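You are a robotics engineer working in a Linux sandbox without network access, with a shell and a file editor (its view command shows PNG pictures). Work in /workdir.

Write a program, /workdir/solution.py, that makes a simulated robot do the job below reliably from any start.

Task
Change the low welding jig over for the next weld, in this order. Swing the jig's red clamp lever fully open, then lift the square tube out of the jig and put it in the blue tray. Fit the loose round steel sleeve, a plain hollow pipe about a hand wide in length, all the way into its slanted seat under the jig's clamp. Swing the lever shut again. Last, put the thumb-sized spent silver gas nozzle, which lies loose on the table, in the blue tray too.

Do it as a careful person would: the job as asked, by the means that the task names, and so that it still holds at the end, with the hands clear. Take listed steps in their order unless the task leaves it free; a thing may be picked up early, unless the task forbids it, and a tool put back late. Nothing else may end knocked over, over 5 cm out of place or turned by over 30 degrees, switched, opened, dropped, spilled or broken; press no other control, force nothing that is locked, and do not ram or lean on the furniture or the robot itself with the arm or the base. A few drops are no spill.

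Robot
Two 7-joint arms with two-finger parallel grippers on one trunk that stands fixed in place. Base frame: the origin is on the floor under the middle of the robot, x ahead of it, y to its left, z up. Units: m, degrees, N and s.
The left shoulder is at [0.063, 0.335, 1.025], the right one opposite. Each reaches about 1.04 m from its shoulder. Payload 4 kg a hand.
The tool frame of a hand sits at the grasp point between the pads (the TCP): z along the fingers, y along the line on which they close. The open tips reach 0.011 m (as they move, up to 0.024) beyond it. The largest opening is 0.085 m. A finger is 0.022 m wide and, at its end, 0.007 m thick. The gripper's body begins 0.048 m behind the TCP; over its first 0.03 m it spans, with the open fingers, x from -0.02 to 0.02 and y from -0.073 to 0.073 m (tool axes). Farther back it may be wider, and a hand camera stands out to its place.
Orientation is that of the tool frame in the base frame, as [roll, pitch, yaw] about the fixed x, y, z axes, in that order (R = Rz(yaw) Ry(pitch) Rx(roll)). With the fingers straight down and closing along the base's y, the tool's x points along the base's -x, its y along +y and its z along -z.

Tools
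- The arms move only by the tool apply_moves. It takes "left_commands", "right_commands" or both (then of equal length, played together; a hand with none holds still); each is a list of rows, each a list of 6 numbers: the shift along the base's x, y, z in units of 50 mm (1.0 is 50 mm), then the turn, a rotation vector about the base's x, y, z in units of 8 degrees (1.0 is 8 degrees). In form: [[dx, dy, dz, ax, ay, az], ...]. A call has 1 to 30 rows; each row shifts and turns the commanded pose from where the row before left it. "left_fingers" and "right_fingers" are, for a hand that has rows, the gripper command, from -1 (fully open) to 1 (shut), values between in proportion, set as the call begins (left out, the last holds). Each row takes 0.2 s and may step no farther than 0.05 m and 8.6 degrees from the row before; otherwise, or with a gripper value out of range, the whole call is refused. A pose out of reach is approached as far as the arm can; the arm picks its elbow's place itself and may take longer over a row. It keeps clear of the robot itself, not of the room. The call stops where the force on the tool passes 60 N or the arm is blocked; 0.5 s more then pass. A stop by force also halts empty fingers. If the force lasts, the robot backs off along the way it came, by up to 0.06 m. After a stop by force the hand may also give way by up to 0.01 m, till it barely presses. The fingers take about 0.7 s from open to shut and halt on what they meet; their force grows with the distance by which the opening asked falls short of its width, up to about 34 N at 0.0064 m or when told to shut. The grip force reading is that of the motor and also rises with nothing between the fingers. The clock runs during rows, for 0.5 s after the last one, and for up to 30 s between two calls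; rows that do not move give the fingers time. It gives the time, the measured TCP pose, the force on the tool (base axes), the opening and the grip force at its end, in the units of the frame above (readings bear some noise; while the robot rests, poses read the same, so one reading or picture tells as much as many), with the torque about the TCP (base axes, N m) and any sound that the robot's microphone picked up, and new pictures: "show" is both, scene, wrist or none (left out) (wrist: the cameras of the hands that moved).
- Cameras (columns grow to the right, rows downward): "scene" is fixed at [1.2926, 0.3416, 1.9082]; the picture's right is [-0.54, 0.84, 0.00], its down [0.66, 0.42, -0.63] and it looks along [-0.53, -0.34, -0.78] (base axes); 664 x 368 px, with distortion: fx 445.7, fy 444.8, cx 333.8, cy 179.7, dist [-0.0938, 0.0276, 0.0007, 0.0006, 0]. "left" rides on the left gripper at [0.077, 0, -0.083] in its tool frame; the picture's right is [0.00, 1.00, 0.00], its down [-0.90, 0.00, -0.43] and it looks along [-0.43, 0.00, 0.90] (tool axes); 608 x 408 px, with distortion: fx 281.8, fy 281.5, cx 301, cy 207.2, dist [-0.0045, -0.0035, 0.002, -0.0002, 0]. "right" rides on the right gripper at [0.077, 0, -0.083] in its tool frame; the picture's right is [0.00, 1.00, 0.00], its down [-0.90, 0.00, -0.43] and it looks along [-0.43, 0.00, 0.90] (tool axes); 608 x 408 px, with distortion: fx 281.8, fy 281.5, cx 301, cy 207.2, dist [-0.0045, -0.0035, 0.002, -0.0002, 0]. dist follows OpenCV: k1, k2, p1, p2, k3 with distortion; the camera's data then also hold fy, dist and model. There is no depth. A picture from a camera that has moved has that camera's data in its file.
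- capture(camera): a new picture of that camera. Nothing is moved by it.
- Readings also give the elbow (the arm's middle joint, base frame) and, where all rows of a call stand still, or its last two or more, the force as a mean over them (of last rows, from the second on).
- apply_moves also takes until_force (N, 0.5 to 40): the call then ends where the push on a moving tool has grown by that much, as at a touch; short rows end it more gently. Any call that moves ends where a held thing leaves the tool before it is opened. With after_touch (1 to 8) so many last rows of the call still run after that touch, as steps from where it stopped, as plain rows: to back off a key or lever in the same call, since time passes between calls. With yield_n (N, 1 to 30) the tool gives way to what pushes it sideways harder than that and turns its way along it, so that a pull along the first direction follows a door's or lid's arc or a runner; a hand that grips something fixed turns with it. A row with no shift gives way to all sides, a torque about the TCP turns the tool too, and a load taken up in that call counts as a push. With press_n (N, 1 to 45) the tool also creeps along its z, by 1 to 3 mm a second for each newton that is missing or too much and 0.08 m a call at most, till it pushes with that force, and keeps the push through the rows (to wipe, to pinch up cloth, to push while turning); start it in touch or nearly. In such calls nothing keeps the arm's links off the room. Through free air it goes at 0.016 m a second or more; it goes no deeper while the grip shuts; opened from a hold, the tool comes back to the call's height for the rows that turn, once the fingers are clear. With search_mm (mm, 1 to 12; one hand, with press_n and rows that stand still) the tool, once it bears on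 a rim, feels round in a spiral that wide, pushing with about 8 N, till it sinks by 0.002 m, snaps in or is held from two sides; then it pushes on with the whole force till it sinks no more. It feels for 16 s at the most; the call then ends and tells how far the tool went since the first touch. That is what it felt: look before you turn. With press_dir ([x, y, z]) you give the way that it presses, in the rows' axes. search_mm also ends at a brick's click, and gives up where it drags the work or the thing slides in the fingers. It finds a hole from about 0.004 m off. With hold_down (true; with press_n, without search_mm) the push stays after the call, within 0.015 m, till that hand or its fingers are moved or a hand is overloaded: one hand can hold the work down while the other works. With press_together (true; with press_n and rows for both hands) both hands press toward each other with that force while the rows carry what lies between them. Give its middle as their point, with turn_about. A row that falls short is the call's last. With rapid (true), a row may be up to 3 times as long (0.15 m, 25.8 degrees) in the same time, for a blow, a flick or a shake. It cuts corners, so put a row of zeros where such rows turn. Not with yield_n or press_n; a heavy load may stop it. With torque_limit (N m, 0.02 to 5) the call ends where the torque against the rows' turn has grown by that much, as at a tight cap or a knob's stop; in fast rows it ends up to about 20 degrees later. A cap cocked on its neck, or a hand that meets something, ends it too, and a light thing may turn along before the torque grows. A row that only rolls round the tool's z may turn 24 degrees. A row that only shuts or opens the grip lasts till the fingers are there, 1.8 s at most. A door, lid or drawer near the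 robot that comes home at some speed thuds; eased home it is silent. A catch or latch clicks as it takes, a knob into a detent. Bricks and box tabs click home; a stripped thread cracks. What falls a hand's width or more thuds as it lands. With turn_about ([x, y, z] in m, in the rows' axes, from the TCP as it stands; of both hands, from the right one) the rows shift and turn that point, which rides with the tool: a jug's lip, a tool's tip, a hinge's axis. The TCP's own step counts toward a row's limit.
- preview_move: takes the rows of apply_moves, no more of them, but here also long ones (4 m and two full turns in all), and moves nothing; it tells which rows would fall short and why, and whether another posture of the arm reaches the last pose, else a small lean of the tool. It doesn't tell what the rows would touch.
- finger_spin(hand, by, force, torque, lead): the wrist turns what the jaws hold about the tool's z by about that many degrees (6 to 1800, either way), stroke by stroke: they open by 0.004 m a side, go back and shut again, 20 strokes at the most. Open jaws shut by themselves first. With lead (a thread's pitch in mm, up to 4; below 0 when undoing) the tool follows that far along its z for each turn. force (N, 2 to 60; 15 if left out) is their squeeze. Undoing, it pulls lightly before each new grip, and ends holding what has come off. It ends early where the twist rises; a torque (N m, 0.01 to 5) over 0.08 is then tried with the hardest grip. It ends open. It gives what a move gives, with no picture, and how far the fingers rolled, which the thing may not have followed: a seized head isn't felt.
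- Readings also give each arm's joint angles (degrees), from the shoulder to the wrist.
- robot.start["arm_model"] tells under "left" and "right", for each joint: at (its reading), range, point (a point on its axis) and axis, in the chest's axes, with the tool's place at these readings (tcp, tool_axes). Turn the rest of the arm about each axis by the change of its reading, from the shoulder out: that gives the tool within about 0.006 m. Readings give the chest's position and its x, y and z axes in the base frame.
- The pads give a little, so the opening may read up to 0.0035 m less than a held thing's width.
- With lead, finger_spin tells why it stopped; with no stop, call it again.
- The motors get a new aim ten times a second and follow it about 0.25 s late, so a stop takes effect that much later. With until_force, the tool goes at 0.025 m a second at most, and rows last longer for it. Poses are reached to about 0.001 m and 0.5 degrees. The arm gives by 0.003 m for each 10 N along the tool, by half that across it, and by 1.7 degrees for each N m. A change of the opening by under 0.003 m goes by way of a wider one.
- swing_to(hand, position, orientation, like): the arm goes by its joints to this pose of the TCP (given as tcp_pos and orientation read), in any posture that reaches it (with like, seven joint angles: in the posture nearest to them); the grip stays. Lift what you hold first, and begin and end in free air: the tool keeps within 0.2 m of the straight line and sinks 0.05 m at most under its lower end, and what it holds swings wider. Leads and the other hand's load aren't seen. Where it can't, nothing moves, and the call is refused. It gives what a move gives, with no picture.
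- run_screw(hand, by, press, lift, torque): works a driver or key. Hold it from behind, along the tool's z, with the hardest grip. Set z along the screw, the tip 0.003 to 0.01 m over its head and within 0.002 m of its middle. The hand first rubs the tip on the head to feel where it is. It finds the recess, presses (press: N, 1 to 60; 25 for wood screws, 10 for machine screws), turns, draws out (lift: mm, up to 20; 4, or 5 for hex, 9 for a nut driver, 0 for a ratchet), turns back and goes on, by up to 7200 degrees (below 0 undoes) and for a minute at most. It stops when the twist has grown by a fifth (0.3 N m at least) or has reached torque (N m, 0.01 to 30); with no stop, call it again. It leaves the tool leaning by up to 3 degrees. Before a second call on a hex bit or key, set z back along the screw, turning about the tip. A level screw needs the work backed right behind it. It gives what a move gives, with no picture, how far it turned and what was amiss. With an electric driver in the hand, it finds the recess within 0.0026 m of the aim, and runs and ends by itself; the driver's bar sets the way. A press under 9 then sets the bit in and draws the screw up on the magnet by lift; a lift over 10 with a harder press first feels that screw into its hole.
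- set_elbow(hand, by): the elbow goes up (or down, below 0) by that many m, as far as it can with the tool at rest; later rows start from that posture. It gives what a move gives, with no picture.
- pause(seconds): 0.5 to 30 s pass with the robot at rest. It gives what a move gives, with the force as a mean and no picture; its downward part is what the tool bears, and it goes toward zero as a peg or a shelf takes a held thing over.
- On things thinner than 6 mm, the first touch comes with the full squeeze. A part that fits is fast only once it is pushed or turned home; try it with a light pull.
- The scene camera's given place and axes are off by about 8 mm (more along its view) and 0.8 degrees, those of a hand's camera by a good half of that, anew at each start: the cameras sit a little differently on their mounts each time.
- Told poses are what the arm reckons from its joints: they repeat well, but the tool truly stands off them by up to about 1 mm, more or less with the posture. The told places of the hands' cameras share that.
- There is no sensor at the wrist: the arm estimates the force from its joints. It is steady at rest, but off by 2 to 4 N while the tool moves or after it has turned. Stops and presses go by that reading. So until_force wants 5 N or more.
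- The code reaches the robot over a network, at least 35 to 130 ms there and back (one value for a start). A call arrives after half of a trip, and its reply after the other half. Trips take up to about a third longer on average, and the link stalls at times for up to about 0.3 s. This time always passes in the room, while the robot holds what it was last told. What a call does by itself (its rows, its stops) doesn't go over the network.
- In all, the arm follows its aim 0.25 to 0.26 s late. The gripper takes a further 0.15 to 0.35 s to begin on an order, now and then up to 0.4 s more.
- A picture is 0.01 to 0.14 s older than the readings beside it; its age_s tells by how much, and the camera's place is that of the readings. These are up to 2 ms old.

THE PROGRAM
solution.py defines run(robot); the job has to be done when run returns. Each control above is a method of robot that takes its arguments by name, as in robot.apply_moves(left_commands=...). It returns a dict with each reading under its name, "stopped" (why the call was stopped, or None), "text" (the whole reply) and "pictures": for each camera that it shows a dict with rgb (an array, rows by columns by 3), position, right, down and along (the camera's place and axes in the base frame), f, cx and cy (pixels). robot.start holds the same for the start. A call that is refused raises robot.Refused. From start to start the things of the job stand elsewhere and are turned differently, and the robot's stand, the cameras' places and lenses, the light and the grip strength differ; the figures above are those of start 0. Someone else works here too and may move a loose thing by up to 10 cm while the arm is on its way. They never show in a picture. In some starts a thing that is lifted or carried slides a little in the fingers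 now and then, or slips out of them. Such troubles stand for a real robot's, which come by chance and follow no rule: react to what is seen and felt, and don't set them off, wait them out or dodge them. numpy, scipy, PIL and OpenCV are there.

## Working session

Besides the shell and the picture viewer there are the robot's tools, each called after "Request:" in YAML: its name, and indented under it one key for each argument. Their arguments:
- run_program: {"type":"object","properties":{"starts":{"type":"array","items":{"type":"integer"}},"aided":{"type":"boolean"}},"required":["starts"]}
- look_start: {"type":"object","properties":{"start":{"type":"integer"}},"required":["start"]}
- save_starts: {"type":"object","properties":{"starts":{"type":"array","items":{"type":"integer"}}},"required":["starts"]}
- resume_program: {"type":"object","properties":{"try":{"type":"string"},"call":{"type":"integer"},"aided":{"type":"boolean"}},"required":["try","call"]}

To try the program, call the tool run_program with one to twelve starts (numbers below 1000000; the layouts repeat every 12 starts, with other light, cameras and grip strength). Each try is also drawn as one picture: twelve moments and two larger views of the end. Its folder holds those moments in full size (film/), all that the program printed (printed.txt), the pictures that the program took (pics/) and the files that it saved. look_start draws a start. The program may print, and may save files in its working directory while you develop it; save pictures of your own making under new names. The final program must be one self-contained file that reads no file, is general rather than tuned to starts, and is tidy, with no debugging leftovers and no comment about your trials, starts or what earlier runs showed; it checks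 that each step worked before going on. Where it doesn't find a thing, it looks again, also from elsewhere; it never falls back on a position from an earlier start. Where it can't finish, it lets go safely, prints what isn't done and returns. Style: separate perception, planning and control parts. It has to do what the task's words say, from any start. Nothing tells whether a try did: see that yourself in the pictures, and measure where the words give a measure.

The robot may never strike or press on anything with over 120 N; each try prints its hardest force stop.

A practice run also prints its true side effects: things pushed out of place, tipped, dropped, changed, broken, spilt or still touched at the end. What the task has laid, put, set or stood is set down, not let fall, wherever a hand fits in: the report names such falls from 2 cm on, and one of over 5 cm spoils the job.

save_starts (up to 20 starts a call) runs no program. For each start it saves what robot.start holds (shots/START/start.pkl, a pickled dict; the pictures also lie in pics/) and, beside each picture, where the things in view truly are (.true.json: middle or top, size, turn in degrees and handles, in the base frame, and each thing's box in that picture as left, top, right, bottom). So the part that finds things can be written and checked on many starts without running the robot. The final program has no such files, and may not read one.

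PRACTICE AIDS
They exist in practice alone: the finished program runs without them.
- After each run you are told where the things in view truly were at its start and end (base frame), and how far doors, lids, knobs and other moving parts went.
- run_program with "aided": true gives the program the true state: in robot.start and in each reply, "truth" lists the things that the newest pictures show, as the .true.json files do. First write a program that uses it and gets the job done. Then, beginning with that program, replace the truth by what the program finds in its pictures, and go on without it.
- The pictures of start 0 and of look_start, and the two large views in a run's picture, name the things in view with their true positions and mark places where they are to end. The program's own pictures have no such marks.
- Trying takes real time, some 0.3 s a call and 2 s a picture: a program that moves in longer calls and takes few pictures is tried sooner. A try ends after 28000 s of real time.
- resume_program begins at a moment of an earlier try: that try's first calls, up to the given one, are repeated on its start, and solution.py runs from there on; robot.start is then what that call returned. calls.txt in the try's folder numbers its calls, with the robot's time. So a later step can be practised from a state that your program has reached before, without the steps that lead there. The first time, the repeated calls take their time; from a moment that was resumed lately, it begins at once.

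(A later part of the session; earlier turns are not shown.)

View /workdir/viz/scenes0.png

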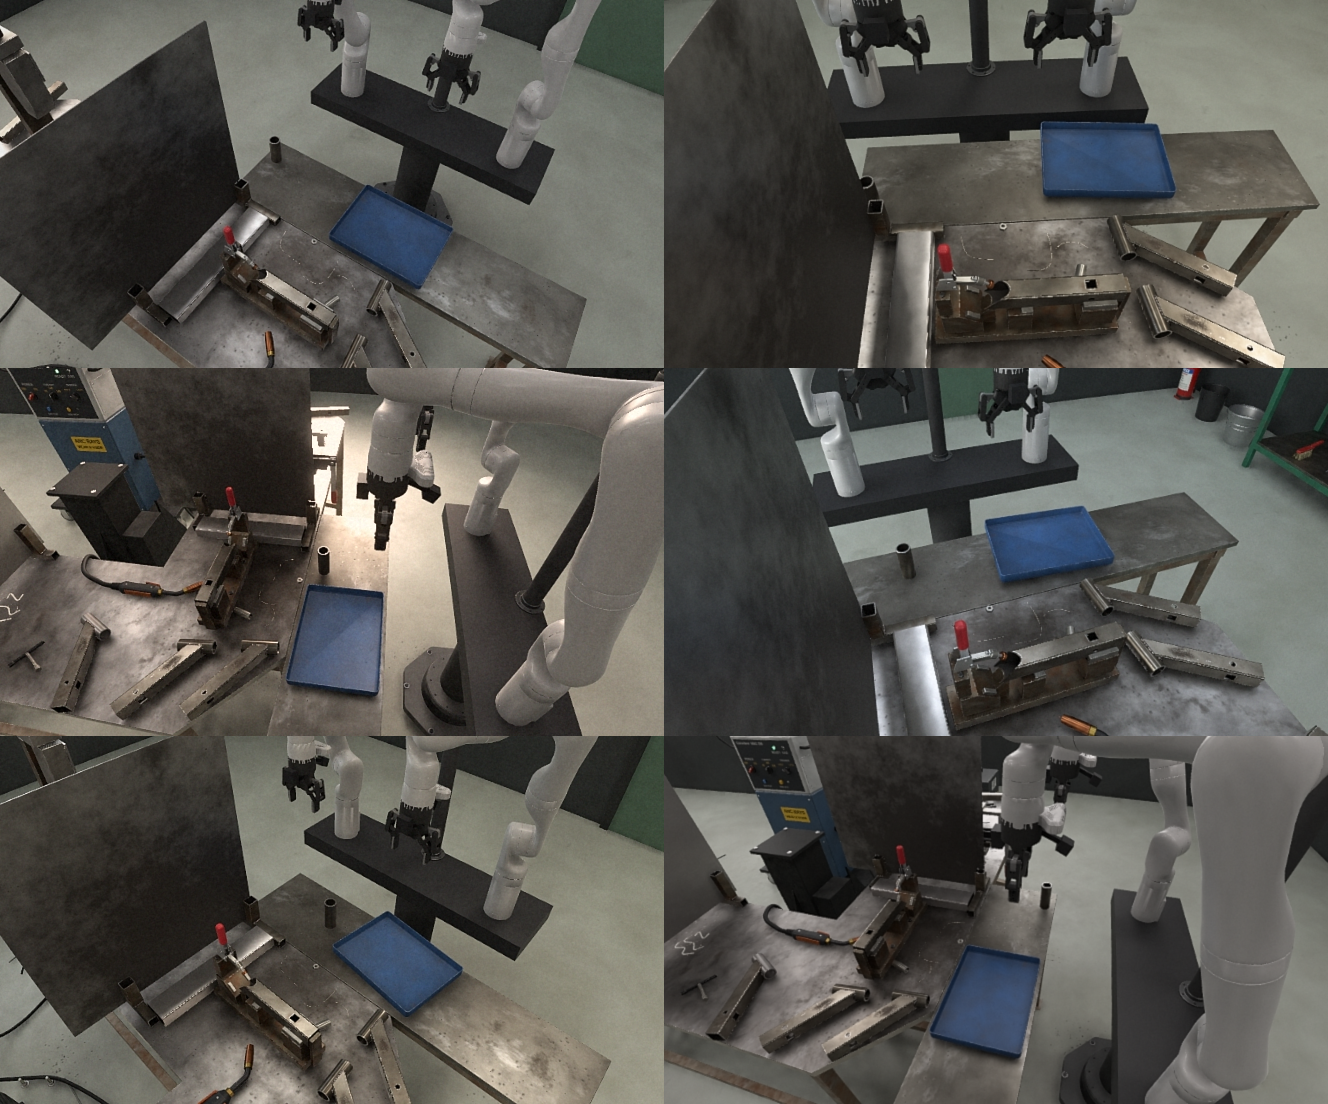

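View /workdir/viz/scenes1.png

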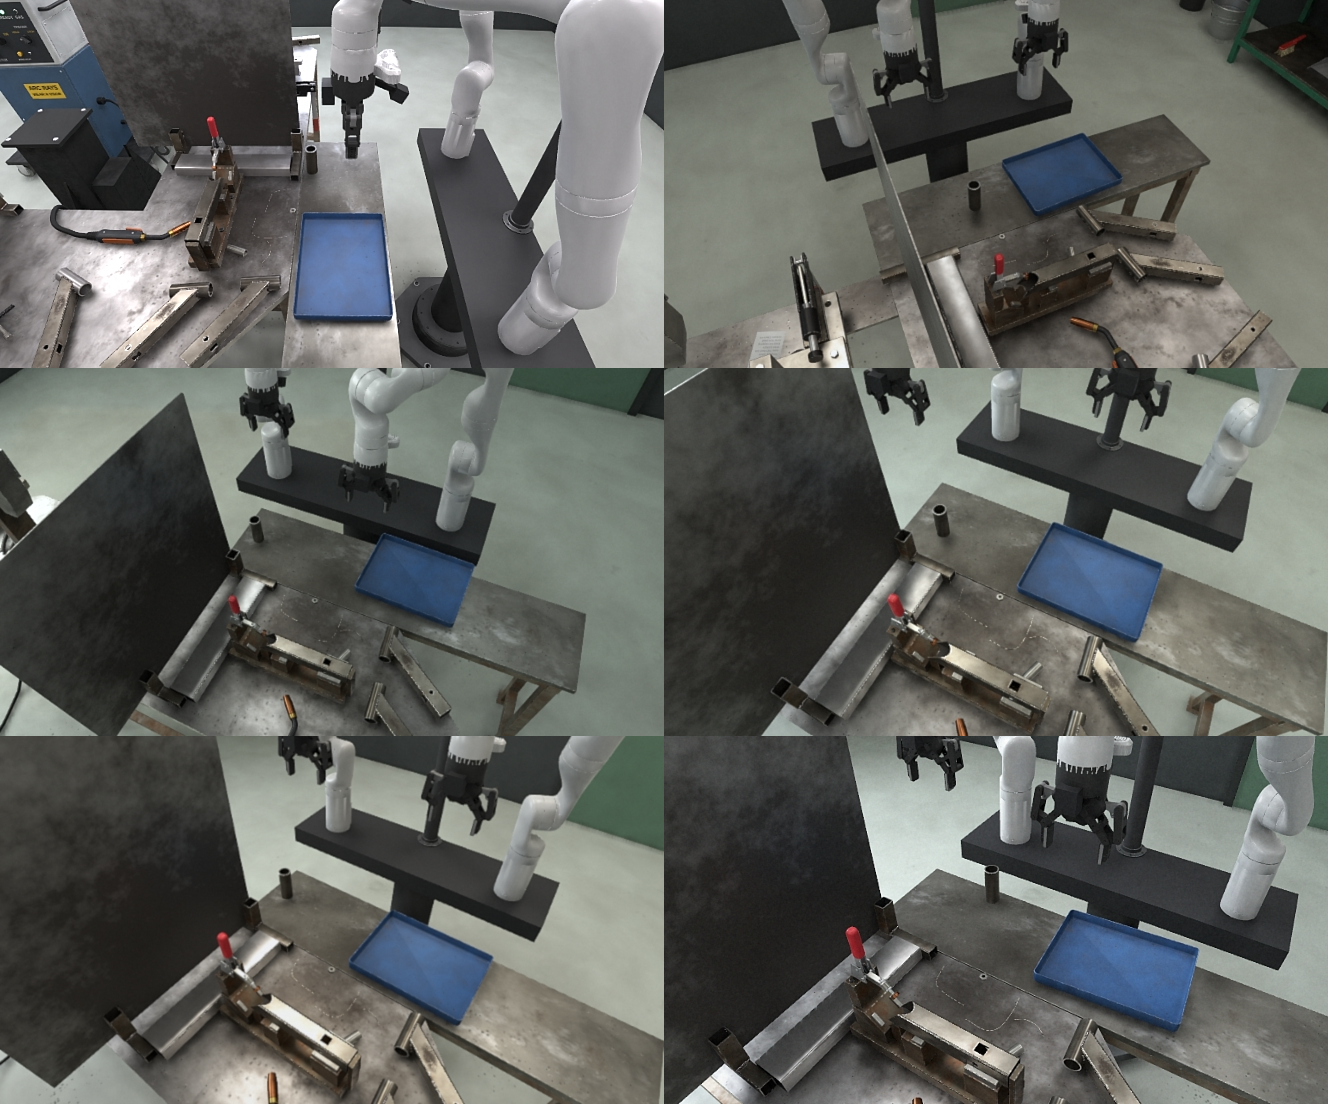

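View /workdir/viz/z.png

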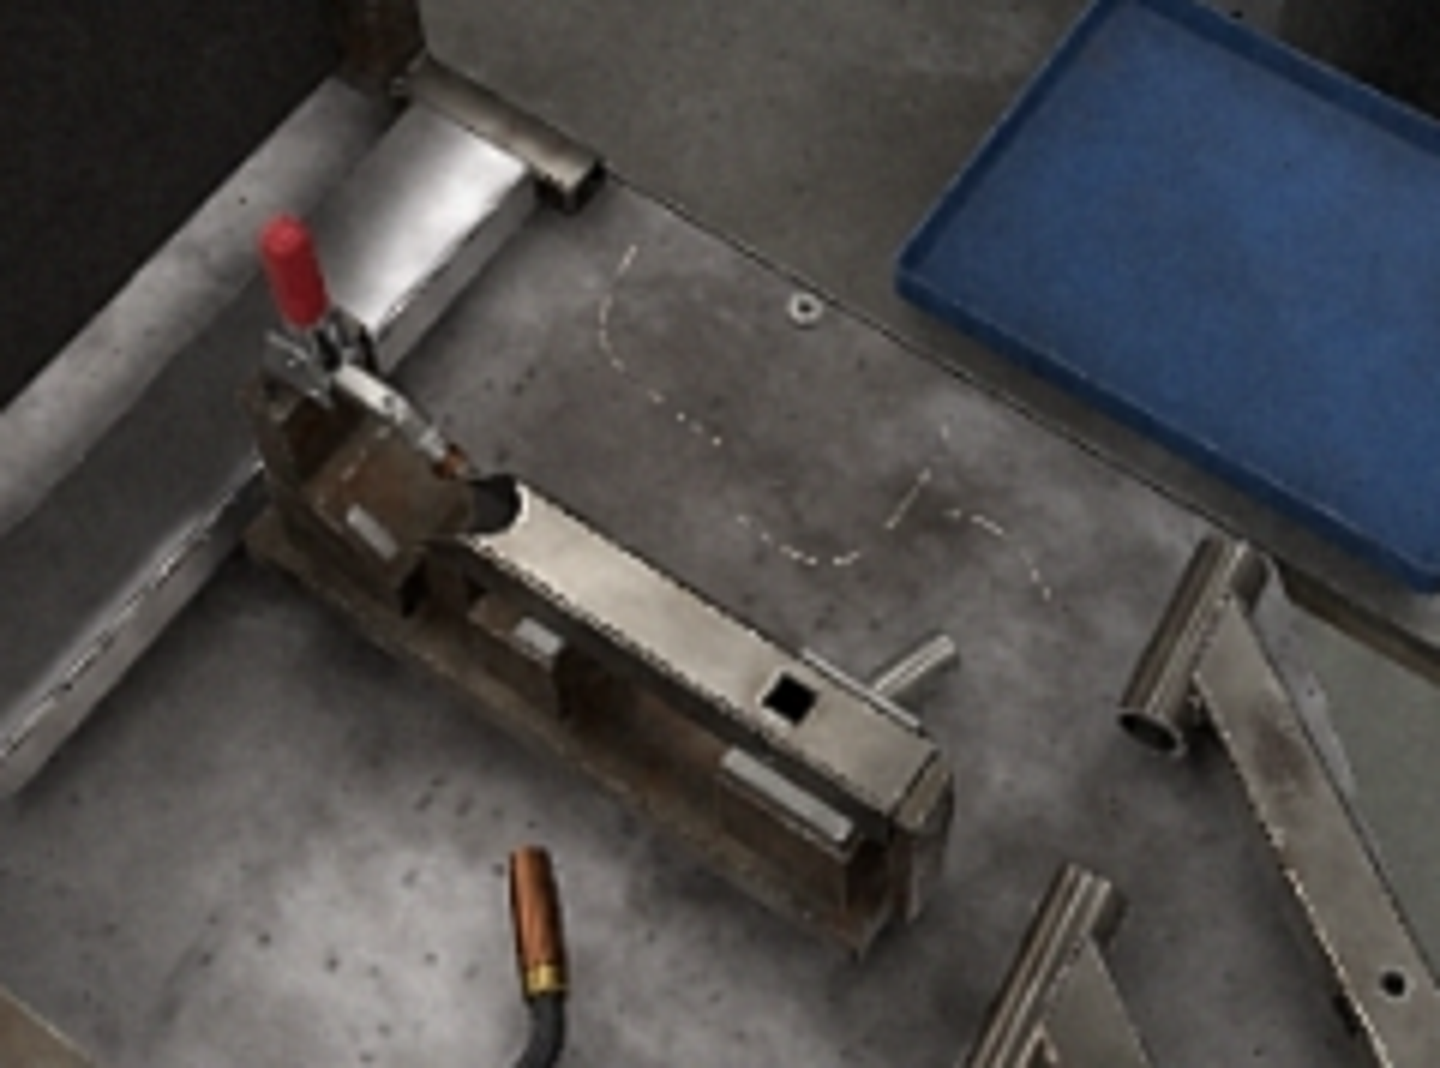

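```bash
cd /workdir; cat > kin.py <<'EOF'
import numpy as np
from scipy.spatial.transform import Rotation as Rot
def unit(v):
    v=np.asarray(v,float); return v/np.linalg.norm(v)
def rpy2R(o): return Rot.from_euler('xyz',o,degrees=True).as_matrix()
def R2rpy(R): return Rot.from_matrix(R).as_euler('xyz',degrees=True)
CAM_P=np.array([0.077,0,-0.083])
_a=np.radians(25.5)
CAM_R=np.array([[0,1,0],[-np.cos(_a),0,-np.sin(_a)],[-np.sin(_a),0,np.cos(_a)]]).T
def view_pose(eye,target,down):
    a=unit(np.array(target)-eye); d=np.array(down,float); d=unit(d-a*(d@a)); r=np.cross(d,a)
    R=np.c_[r,d,a]@CAM_R.T
    return np.array(eye)-R@CAM_P,R
EOF
cat > solution.py <<'EOF'
import numpy as np
from scipy.spatial.transform import Rotation as Rot
def unit(v):
    v=np.asarray(v,float); return v/np.linalg.norm(v)
def R2rpy(R): return Rot.from_matrix(R).as_euler('xyz',degrees=True)
CAM_P=np.array([0.077,0,-0.083])
_a=np.radians(25.5)
CAM_R=np.array([[0,1,0],[-np.cos(_a),0,-np.sin(_a)],[-np.sin(_a),0,np.cos(_a)]]).T
def view_pose(eye,target,down):
    a=unit(np.array(target)-eye); d=np.array(down,float); d=unit(d-a*(d@a)); r=np.cross(d,a)
    R=np.c_[r,d,a]@CAM_R.T
    return np.array(eye)-R@CAM_P,R
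def run(robot):
    J=np.array([0.736,-0.072,0])
    views=[((-0.15,0.12,1.15),(0,0.1,0.8),(-1,0,0)),
           ((-0.05,0.1,1.1),(0,0.06,0.82),(-1,0,0)),
           ((-0.15,0.06,1.02),(0,0.04,0.84),(0,0,-1)),
           ((-0.22,0.05,0.95),(0,0.04,0.84),(0,0,-1)),
           ((-0.24,0.18,0.93),(0,0.18,0.79),(0,0,-1)),
           ((-0.22,0.05,0.89),(0,0.04,0.82),(0,0,-1)),
           ((-0.15,0.2,1.02),(0,0.04,0.82),(0,0,-1)),
           ((0,0.2,1.04),(0,0.04,0.82),(0,0,-1)),
           ((0,0.25,1.07),(0,0.22,0.82),(0,1,0)),
           ]
    for e,t,d in views:
        p,R=view_pose(J+e,J+t,d)
        try:
            r=robot.swing_to(hand='left',position=p.tolist(),orientation=R2rpy(R).tolist())
            print(p,R2rpy(R)); print(r['text'])
            r=robot.capture(camera='left')
            print(r['text'], r.keys())
        except robot.Refused as ex:
            print('refused',p,ex)
EOF
```

```text
(no output)
```

Request:
run_program:
  starts: [1]
  aided: true

```text
start 1: the program ran to its end; ended at 36 s after 17 calls; force stops 0; side effects: none; picture: runs/002_start1/film.png
truly, at the start (base frame, m): jig clamp lever middle [0.736, -0.072, 0.947], turned to -0.0 degrees (shut 0.0, open 55.0); square tube middle [0.736, 0.111, 0.817], turned -90.0 degrees; tube tray middle [0.324, 0.304, 0.72], turned -95.0 degrees; round sleeve middle [0.439, -0.273, 0.755], turned -22.0 degrees; sleeve seat top [0.736, -0.039, 0.786], turned -90.0 degrees; spent gas nozzle middle [0.658, 0.185, 0.715], turned -109.0 degrees; right spatter screen middle [0.816, -0.214, 1.041], turned 180.0 degrees; jig clamp arm middle [0.736, -0.034, 0.873], turned to 0.0 degrees (shut -1.0, open 97.0); nut middle [0.514, 0.032, 0.709], turned -80.0 degrees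; wire offcut middle [0.572, 0.182, 0.707], turned -90.0 degrees; wire offcut middle [0.577, 0.099, 0.707], turned -90.0 degrees; wire offcut middle [0.567, -0.014, 0.707], turned -90.0 degrees
truly, at the end (base frame, m): jig clamp lever middle [0.736, -0.072, 0.947], turned to -0.0 degrees (shut 0.0, open 55.0); square tube middle [0.736, 0.111, 0.817], turned -90.0 degrees; tube tray middle [0.324, 0.304, 0.72], turned -95.0 degrees; round sleeve middle [0.439, -0.273, 0.755], turned -22.0 degrees; sleeve seat top [0.736, -0.039, 0.786], turned -90.0 degrees; spent gas nozzle middle [0.658, 0.185, 0.715], turned -109.0 degrees; jig clamp arm middle [0.736, -0.034, 0.873], turned to 0.0 degrees (shut -1.0, open 97.0); gas nozzle middle [0.842, 0.111, 0.717], turned 135.0 degrees; wire offcut middle [0.577, 0.099, 0.707], turned -90.0 degrees; wire offcut middle [0.572, 0.182, 0.707], turned -90.0 degrees; welded bracket middle [0.802, 0.401, 0.725], turned -124.0 degrees; welded bracket middle [0.627, 0.374, 0.725], turned -125.0 degrees; torch trigger middle [0.986, 0.126, 0.719], turned to -0.0 degrees (shut 0.0, open 8.0); welding torch middle [0.974, 0.126, 0.719], turned 135.0 degrees; wire offcut middle [0.567, -0.014, 0.707], turned -90.0 degrees; nut middle [0.514, 0.032, 0.709], turned -80.0 degrees
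truly, parts that move: jig clamp lever turns from 0 (shut) to 55 (open) degrees: -0 at the start, -0 to -0 on the way, -0 at the end; jig clamp arm turns from -1 (shut) to 97 (open) degrees: 0 at the start, 0 to 0 on the way, 0 at the end; torch trigger turns from 0 (shut) to 8 (open) degrees: -0 at the start, -0 to -0 on the way, -0 at the end
3995 -46.84761027]
t: 29.9
left_tcp_pos: [0.6248, 0.0862, 0.9221]
left_orientation: [179.6, -73.0, -46.5]
left_contact_force: [2.5, -7.7, 0.6]
left_torque: [-0.06, -0.05, -0.31]
left_gripper_width: 0.0853
left_grip_force: 0.1
left_joint angles: [-10.9, 48.0, -20.9, 122.2, 43.5, -54.0, 3.4]
left_elbow: [0.3651, 0.3941, 1.3081]
right_tcp_pos: [0.431, -0.1602, 1.1019]
right_orientation: [180.0, 0.1, 179.9]
right_contact_force: [0.6, 0.3, 0.9]
right_torque: [-0.03, 0.15, 0.07]
right_gripper_width: 0.0853
right_grip_force: 0.1
right_joint angles: [-8.3, 18.2, -46.2, 80.2, 13.1, 87.0, 142.7]
right_elbow: [0.185, -0.3551, 1.426]
chest position: [-0.0, 0.0, 1.0247]
chest axes: [[1.0, 0.0, 0.0], [0.0, 1.0, 0.0], [0.0, 0.0, 1.0]]
taken dict_keys(['stopped', 'text', 'taken', 'truth', 'pictures'])
[0.736      0.09174816 0.93274421] [180.         -61.52737339 -90.        ]
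t: 34.3
left_tcp_pos: [0.7359, 0.0914, 0.9323]
left_orientation: [-179.9, -61.6, -89.9]
left_contact_force: [2.0, -7.1, 2.3]
left_torque: [0.24, -0.15, -0.93]
left_gripper_width: 0.0853
left_grip_force: 0.2
left_joint angles: [0.7, 65.9, 10.9, 46.2, 108.4, -86.2, -67.6]
left_elbow: [0.4448, 0.3309, 1.1948]
right_tcp_pos: [0.431, -0.1602, 1.1019]
right_orientation: [180.0, 0.0, 179.9]
right_contact_force: [-0.1, -0.2, 1.3]
right_torque: [0.08, 0.01, 0.0]
right_gripper_width: 0.0853
right_grip_force: 0.1
right_joint angles: [-8.3, 18.2, -46.2, 80.2, 13.1, 87.0, 142.7]
right_elbow: [0.185, -0.3551, 1.426]
chest position: [-0.0, 0.0, 1.0247]
chest axes: [[1.0, 0.0, 0.0], [0.0, 1.0, 0.0], [0.0, 0.0, 1.0]]
taken dict_keys(['stopped', 'text', 'taken', 'truth', 'pictures'])
[0.736      0.19865082 0.95868269] [180.         -32.34277341 -90.        ]
t: 36.0
left_tcp_pos: [0.7353, 0.1986, 0.9588]
left_orientation: [-179.8, -32.4, -90.1]
left_contact_force: [2.5, -8.2, -0.9]
left_torque: [0.66, -0.05, -0.93]
left_gripper_width: 0.0853
left_grip_force: 0.2
left_joint angles: [3.8, 59.9, 25.9, 34.9, 125.9, -93.9, -79.8]
left_elbow: [0.425, 0.312, 1.233]
right_tcp_pos: [0.431, -0.1602, 1.1019]
right_orientation: [180.0, 0.0, 179.9]
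right_contact_force: [0.2, -0.2, 1.1]
right_torque: [0.03, 0.08, 0.1]
right_gripper_width: 0.0853
right_grip_force: 0.1
right_joint angles: [-8.2, 18.2, -46.2, 80.2, 13.1, 87.0, 142.7]
right_elbow: [0.185, -0.3551, 1.426]
chest position: [-0.0, 0.0, 1.0247]
chest axes: [[1.0, 0.0, 0.0], [0.0, 1.0, 0.0], [0.0, 0.0, 1.0]]
taken dict_keys(['stopped', 'text', 'taken', 'truth', 'pictures'])
```

```bash
cd /workdir; ls runs/002_start1 runs/002_start1/*/; cat runs/002_start1/calls.txt | cut -c1-200; grep -a refused runs/002_start1/printed.txt
cat > mont.py <<'EOF'
import sys
from PIL import Image
def mont(files,out,cols=2,scale=1.0):
    ims=[Image.open(f).convert('RGB') if isinstance(f,str) else Image.fromarray(f) for f in files]
    if scale!=1: ims=[i.resize((int(i.width*scale),int(i.height*scale)),Image.BICUBIC) for i in ims]
    W=max(i.width for i in ims);H=max(i.height for i in ims)
    rows=(len(ims)+cols-1)//cols
    M=Image.new('RGB',(W*cols,H*rows))
    for j,i in enumerate(ims): M.paste(i,((j%cols)*W,(j//cols)*H))
    M.save(out)
if __name__=='__main__':
    mont(sys.argv[4:],sys.argv[1],int(sys.argv[2]),float(sys.argv[3]))
EOF
python3 mont.py viz/m.png 3 1 runs/002_start1/pics/*left.png
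```

```text
runs/002_start1:
calls.txt
film
film.png
pics
printed.txt
solution.py

runs/002_start1/film/:
00_0s.png
01_9s.png
02_9s.png
03_16s.png
04_16s.png
05_21s.png
06_21s.png
07_30s.png
08_30s.png
09_36s.png
10_36s.png
11_36s.png

runs/002_start1/pics/:
000_left.json
000_left.png
000_right.json
000_right.png
000_scene.json
000_scene.png
003_left.json
003_left.png
005_left.json
005_left.png
008_left.json
008_left.png
010_left.json
010_left.png
013_left.json
013_left.png
017_left.json
017_left.png
019_left.json
019_left.png
022_left.json
022_left.png
1 9.3 s swing_to
2 9.4 s capture
3 12.0 s swing_to
4 12.1 s capture
5 15.9 s swing_to
6 16.0 s capture
7 19.0 s swing_to
8 19.1 s capture
9 21.1 s swing_to
10 21.1 s capture
11 29.9 s swing_to
12 30.0 s capture
13 34.3 s swing_to
14 34.4 s capture
15 36.0 s swing_to
16 36.0 s capture
refused [ 0.60866241 -0.02621193  0.82508516] it found no way there; nothing moved
```

View /workdir/viz/m.png

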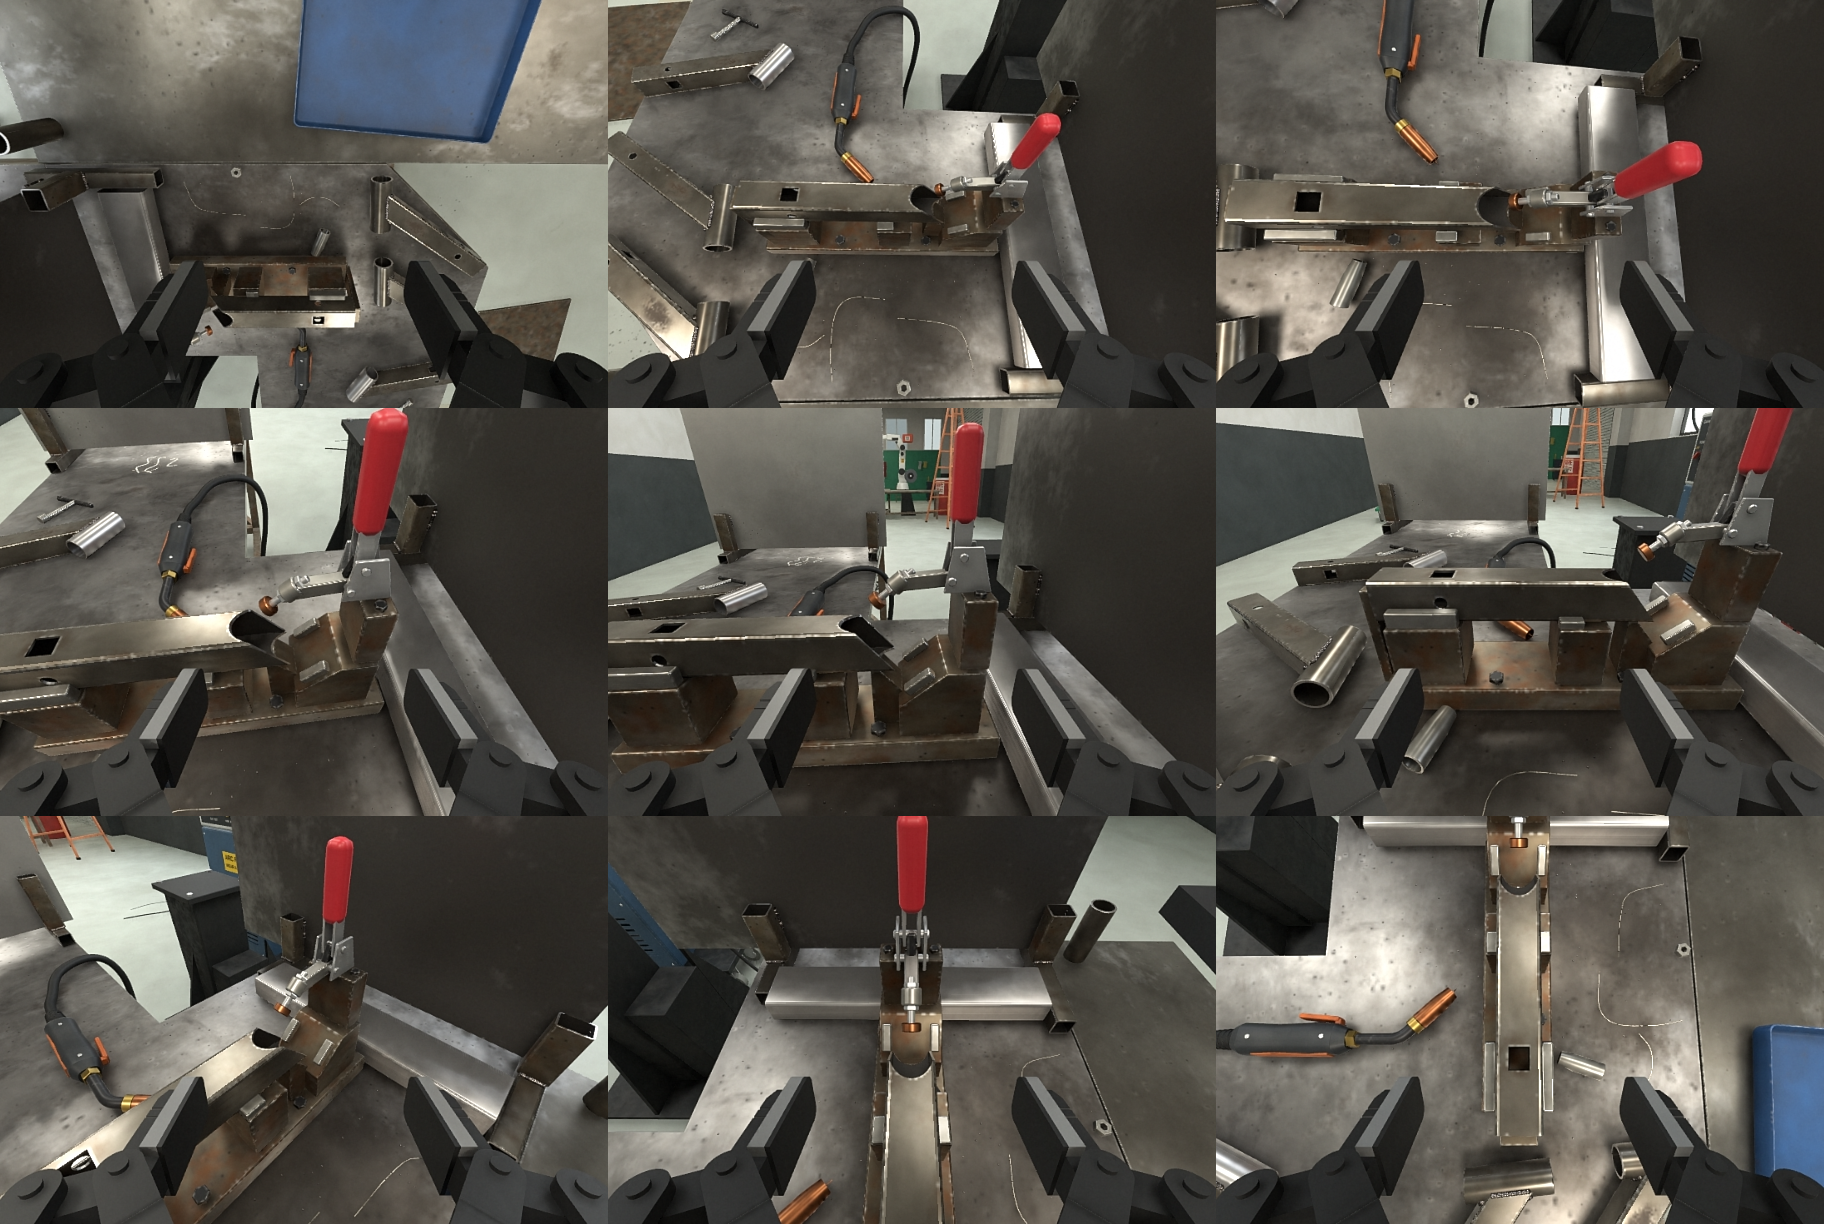

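```bash
cd /workdir; python3 -c "
from PIL import Image
import numpy as np
P='runs/002_start1/pics/'
def c(f,b,s=4):
    a=np.array(Image.open(P+f).crop(b).resize(((b[2]-b[0])*s,(b[3]-b[1])*s),Image.BICUBIC)).astype(float)
    return (255*(a/255)**0.65).astype('uint8')
from mont import mont
mont([c('008_left.png',(210,140,430,330)),c('010_left.png',(200,130,420,340)),c('013_left.png',(360,70,580,300)),c('019_left.png',(200,90,420,300))],'viz/m.png',2)
"
```

```text
(no output)
```

View /workdir/viz/m.png

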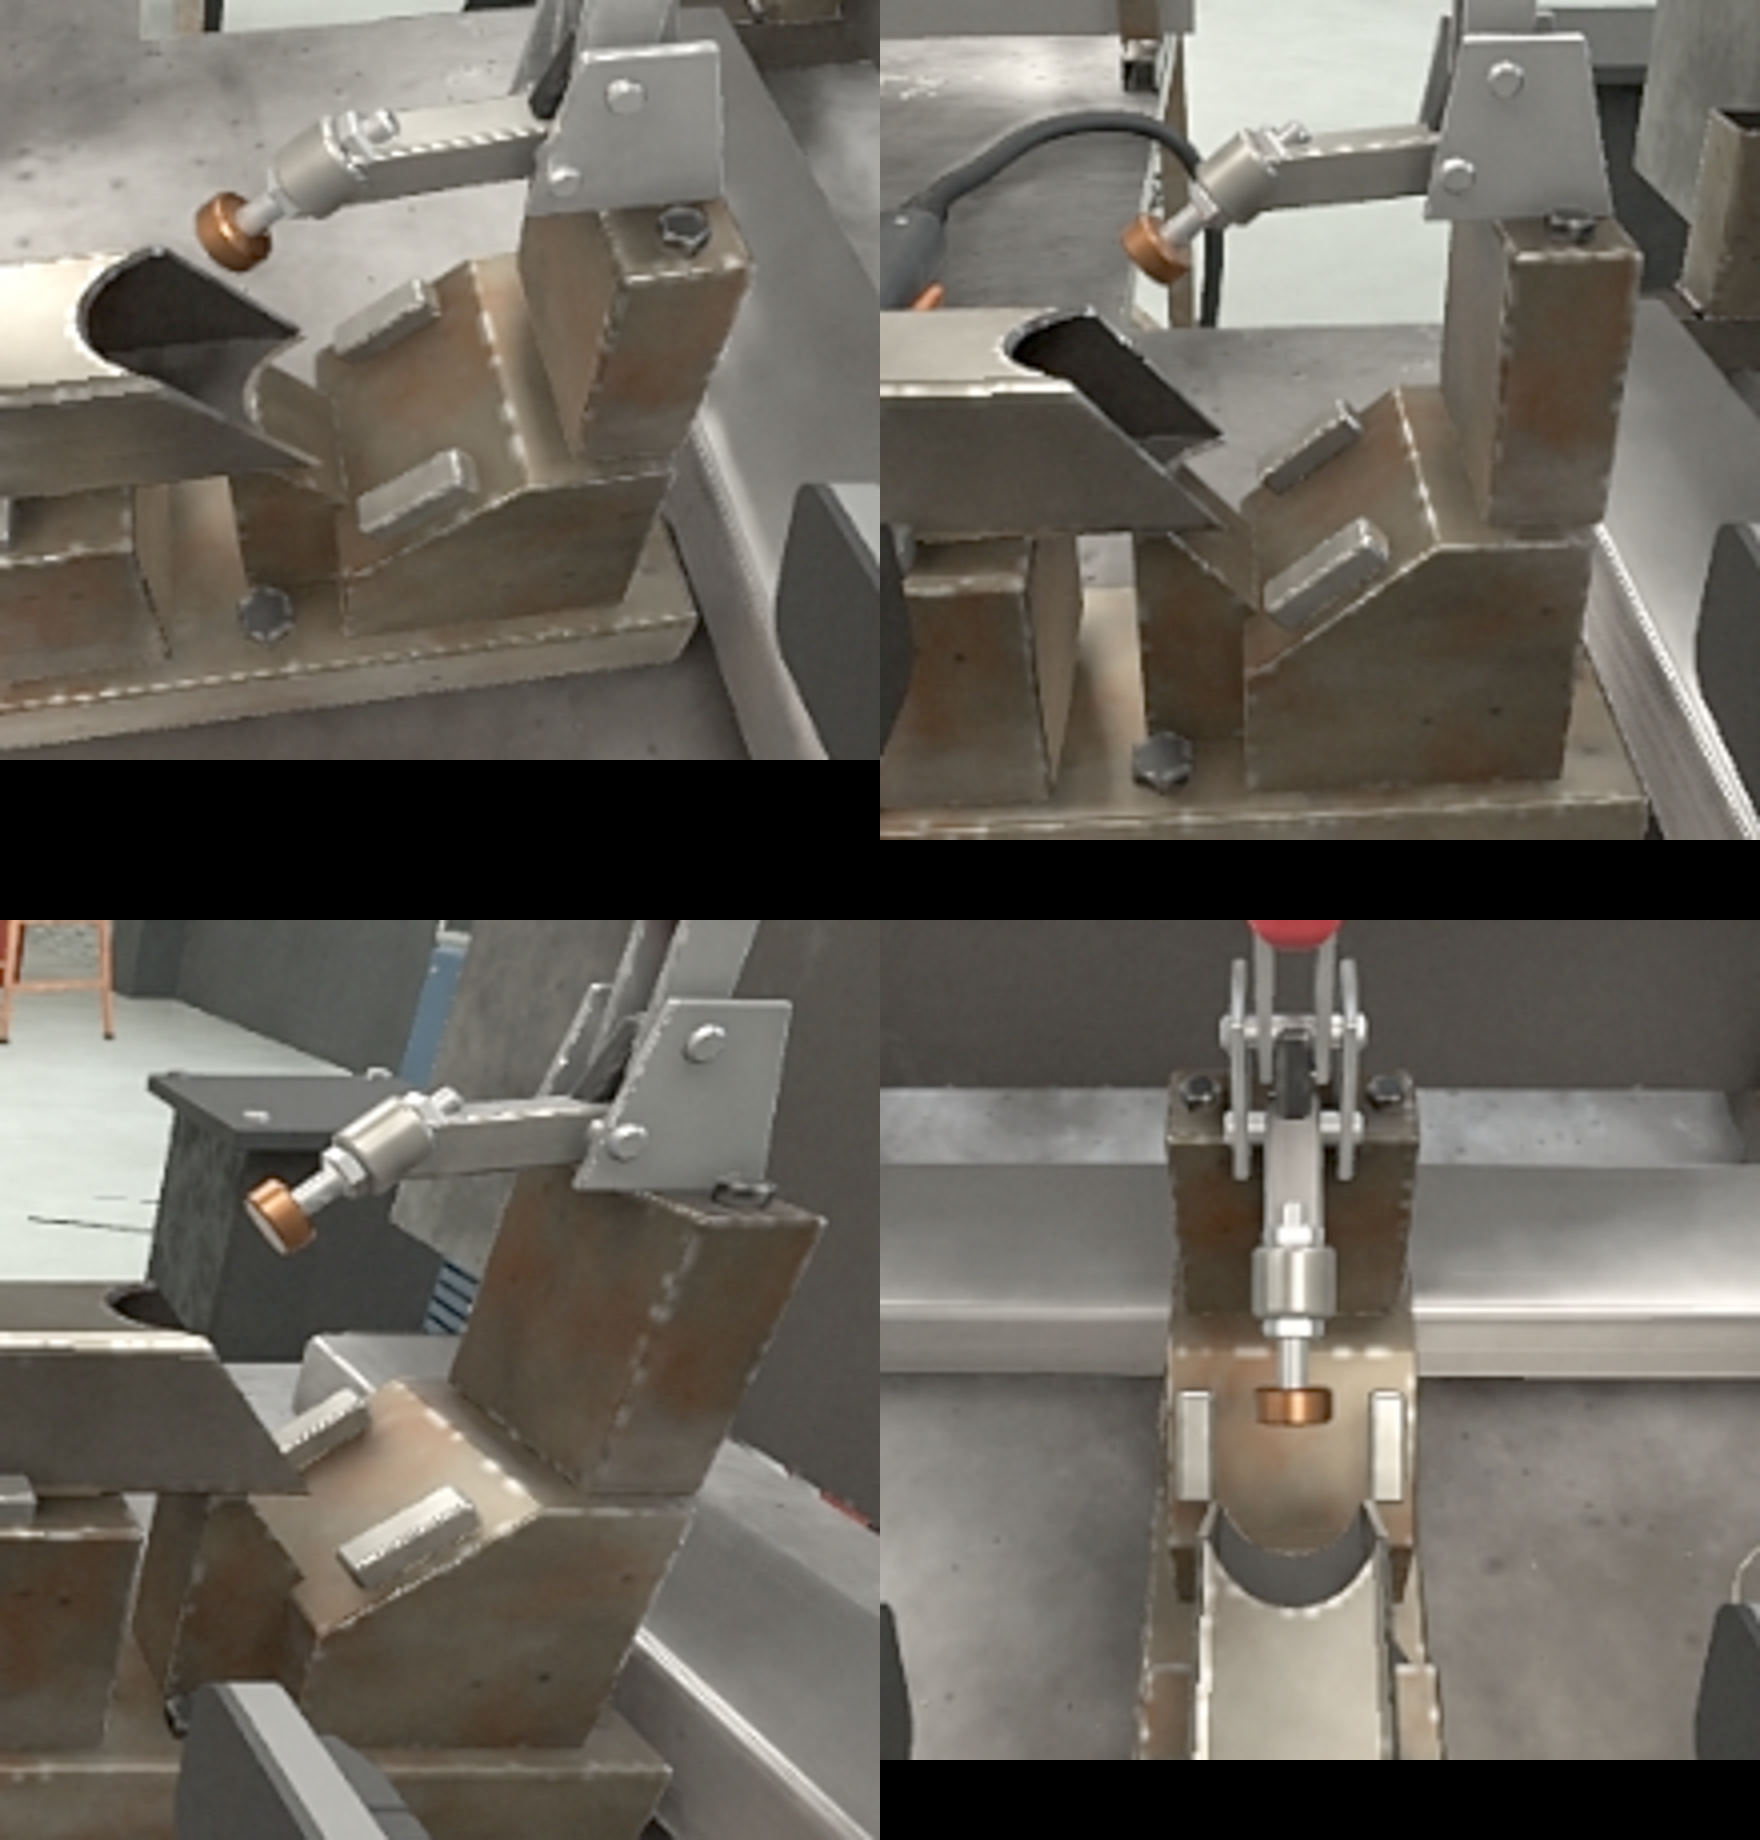

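```bash
cd /workdir; cat > dev.py <<'EOF'
import numpy as np, json, glob, cv2, pickle
from PIL import Image
from scipy.spatial.transform import Rotation as Rot
from scipy.optimize import least_squares
from mont import mont
np.set_printoptions(precision=4,suppress=True,linewidth=160)
def load(path):
    d=json.load(open(path[:-4]+'.json')); d['rgb']=np.array(Image.open(path).convert('RGB'))
    for k in('position','right','down','along','dist'): d[k]=np.array(d[k],float)
    return d
class Cam:
    def __init__(s,d,he=np.zeros(6)):
        R=np.c_[d['right'],d['down'],d['along']]; U,_,V=np.linalg.svd(R); R=U@V
        s.p=d['position']+R@he[:3]; s.R=R@Rot.from_rotvec(he[3:]).as_matrix()
        s.K=np.array([[d['f'],0,d['cx']],[0,d['fy'],d['cy']],[0,0,1]]); s.dist=d['dist']; s.rgb=d['rgb']
    def proj(s,P):
        Q=(np.asarray(P,float)-s.p)@s.R; x=Q[...,0]/Q[...,2]; y=Q[...,1]/Q[...,2]
        k1,k2,p1,p2,k3=s.dist; r=x*x+y*y; g=1+r*(k1+r*(k2+r*k3))
        xd=x*g+2*p1*x*y+p2*(r+2*x*x); yd=y*g+p1*(r+2*y*y)+2*p2*x*y
        return np.stack([s.K[0,0]*xd+s.K[0,2],s.K[1,1]*yd+s.K[1,2]],-1)
    def ray(s,uv):
        n=cv2.undistortPoints(np.asarray(uv,float).reshape(-1,1,2),s.K,s.dist).reshape(-1,2)
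        d=np.c_[n,np.ones(len(n))]@s.R.T
        return d/np.linalg.norm(d,axis=1,keepdims=True)
def tri(cams,uvs):
    A=np.zeros((3,3));b=np.zeros(3)
    for c,uv in zip(cams,uvs):
        d=c.ray(uv)[0]; M=np.eye(3)-np.outer(d,d); A+=M; b+=M@c.p
    return np.linalg.solve(A,b)
def sift_he(ds,verbose=True):
    sift=cv2.SIFT_create(contrastThreshold=0.015)
    F=[]
    for d in ds:
        g=cv2.cvtColor(d['rgb'],cv2.COLOR_RGB2GRAY)
        k,de=sift.detectAndCompute(g,None); F.append((np.array([p.pt for p in k])-0.25,de))
    M=[]
    for i in range(len(ds)):
        for j in range(i):
            m=[a for a,b in cv2.BFMatcher().knnMatch(F[i][1],F[j][1],k=2) if a.distance<0.8*b.distance]
            a=F[i][0][[x.queryIdx for x in m]];b=F[j][0][[x.trainIdx for x in m]]
            k=np.linalg.norm(a-b,axis=1)>4
            if k.sum(): M.append((i,j,a[k],b[k]))
    def res(he):
        C=[Cam(d,he) for d in ds]; out=[]
        for i,j,a,b in M:
            da=C[i].ray(a);db=C[j].ray(b);t=C[j].p-C[i].p
            na=np.cross(t,da);nb=np.cross(t,db)
            out.append((na*db).sum(1)/np.sqrt((na**2).sum(1)+(nb**2).sum(1))*282)
        return np.concatenate(out)
    he=np.zeros(6)
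    for sc in(4,2,1,0.5,0.3):
        r=least_squares(res,he,loss='cauchy',f_scale=sc,x_scale=0.005); he=r.x
    e=res(he)
    if verbose: print('he',he[:3]*1000,np.degrees(he[3:]),len(e),(abs(e)<0.6).sum(),np.sqrt(np.diag(np.linalg.inv(r.jac.T@r.jac)))*0.3*1000)
    return he
def ortho(c,o,ex,ey,w,h,res=0.0002,gamma=0.65,grid=0.01,labels=(0,0)):
    u=np.arange(0,w,res);v=np.arange(0,h,res)
    P=np.array(o)+u[None,:,None]*np.array(ex)+v[:,None,None]*np.array(ey)
    uv=c.proj(P).astype('float32')
    im=cv2.remap(c.rgb,uv[...,0],uv[...,1],cv2.INTER_CUBIC)
    im=(255*(im/255.)**gamma).astype('uint8'); ov=im.copy()
    for k in np.arange(0,w,grid):
        cv2.line(ov,(int(round(k/res)),0),(int(round(k/res)),len(v)),(0,255,255),1)
    for k in np.arange(0,h,grid):
        cv2.line(ov,(0,int(round(k/res))),(len(u),int(round(k/res))),(0,255,255),1)
    im=cv2.addWeighted(im,0.8,ov,0.2,0)
    for k in np.arange(0,w,grid*2): cv2.putText(im,'%d'%round((labels[0]+k*sum(ex))*1000),(int(k/res)+1,12),0,0.4,(255,255,0))
    for k in np.arange(0,h,grid*2): cv2.putText(im,'%d'%round((labels[1]+k*sum(ey))*1000),(0,int(k/res)-1),0,0.4,(255,255,0))
    return im
EOF
python3 -c "
from dev import *
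fs=sorted(glob.glob('runs/002_start1/pics/*left.png'))
ds=[load(f) for f in fs]
he=sift_he(ds); np.save('he002.npy',he)
sift_he(ds[::2]);sift_he(ds[1::2])
C=[Cam(d,he) for d in ds]
J=np.array([0.736,-0.072,0])
a=ortho(C[5],J+[-0.02,0.34,1.0],(0,-1,0),(0,0,-1),0.40,0.31,res=0.00025,labels=(0.34,1.0))
Image.fromarray(a).save('viz/m.png')
"
```

```text
he [-2.1864  0.2894 -2.7164] [ 0.2971  0.1735 -0.0029] 2081 355 [0.1759 0.2277 0.2752 0.4222 0.353  0.4191]
he [ 3.2762 -3.3133  0.2469] [-0.1329 -0.6206 -0.391 ] 532 43 [0.2537 0.1731 0.4493 0.5616 0.7367 1.5671]
he [-1.0512  1.7378 -2.2565] [0.4177 0.0346 0.0862] 355 62 [0.3774 1.6042 1.3468 2.9156 1.1255 2.0437]
```

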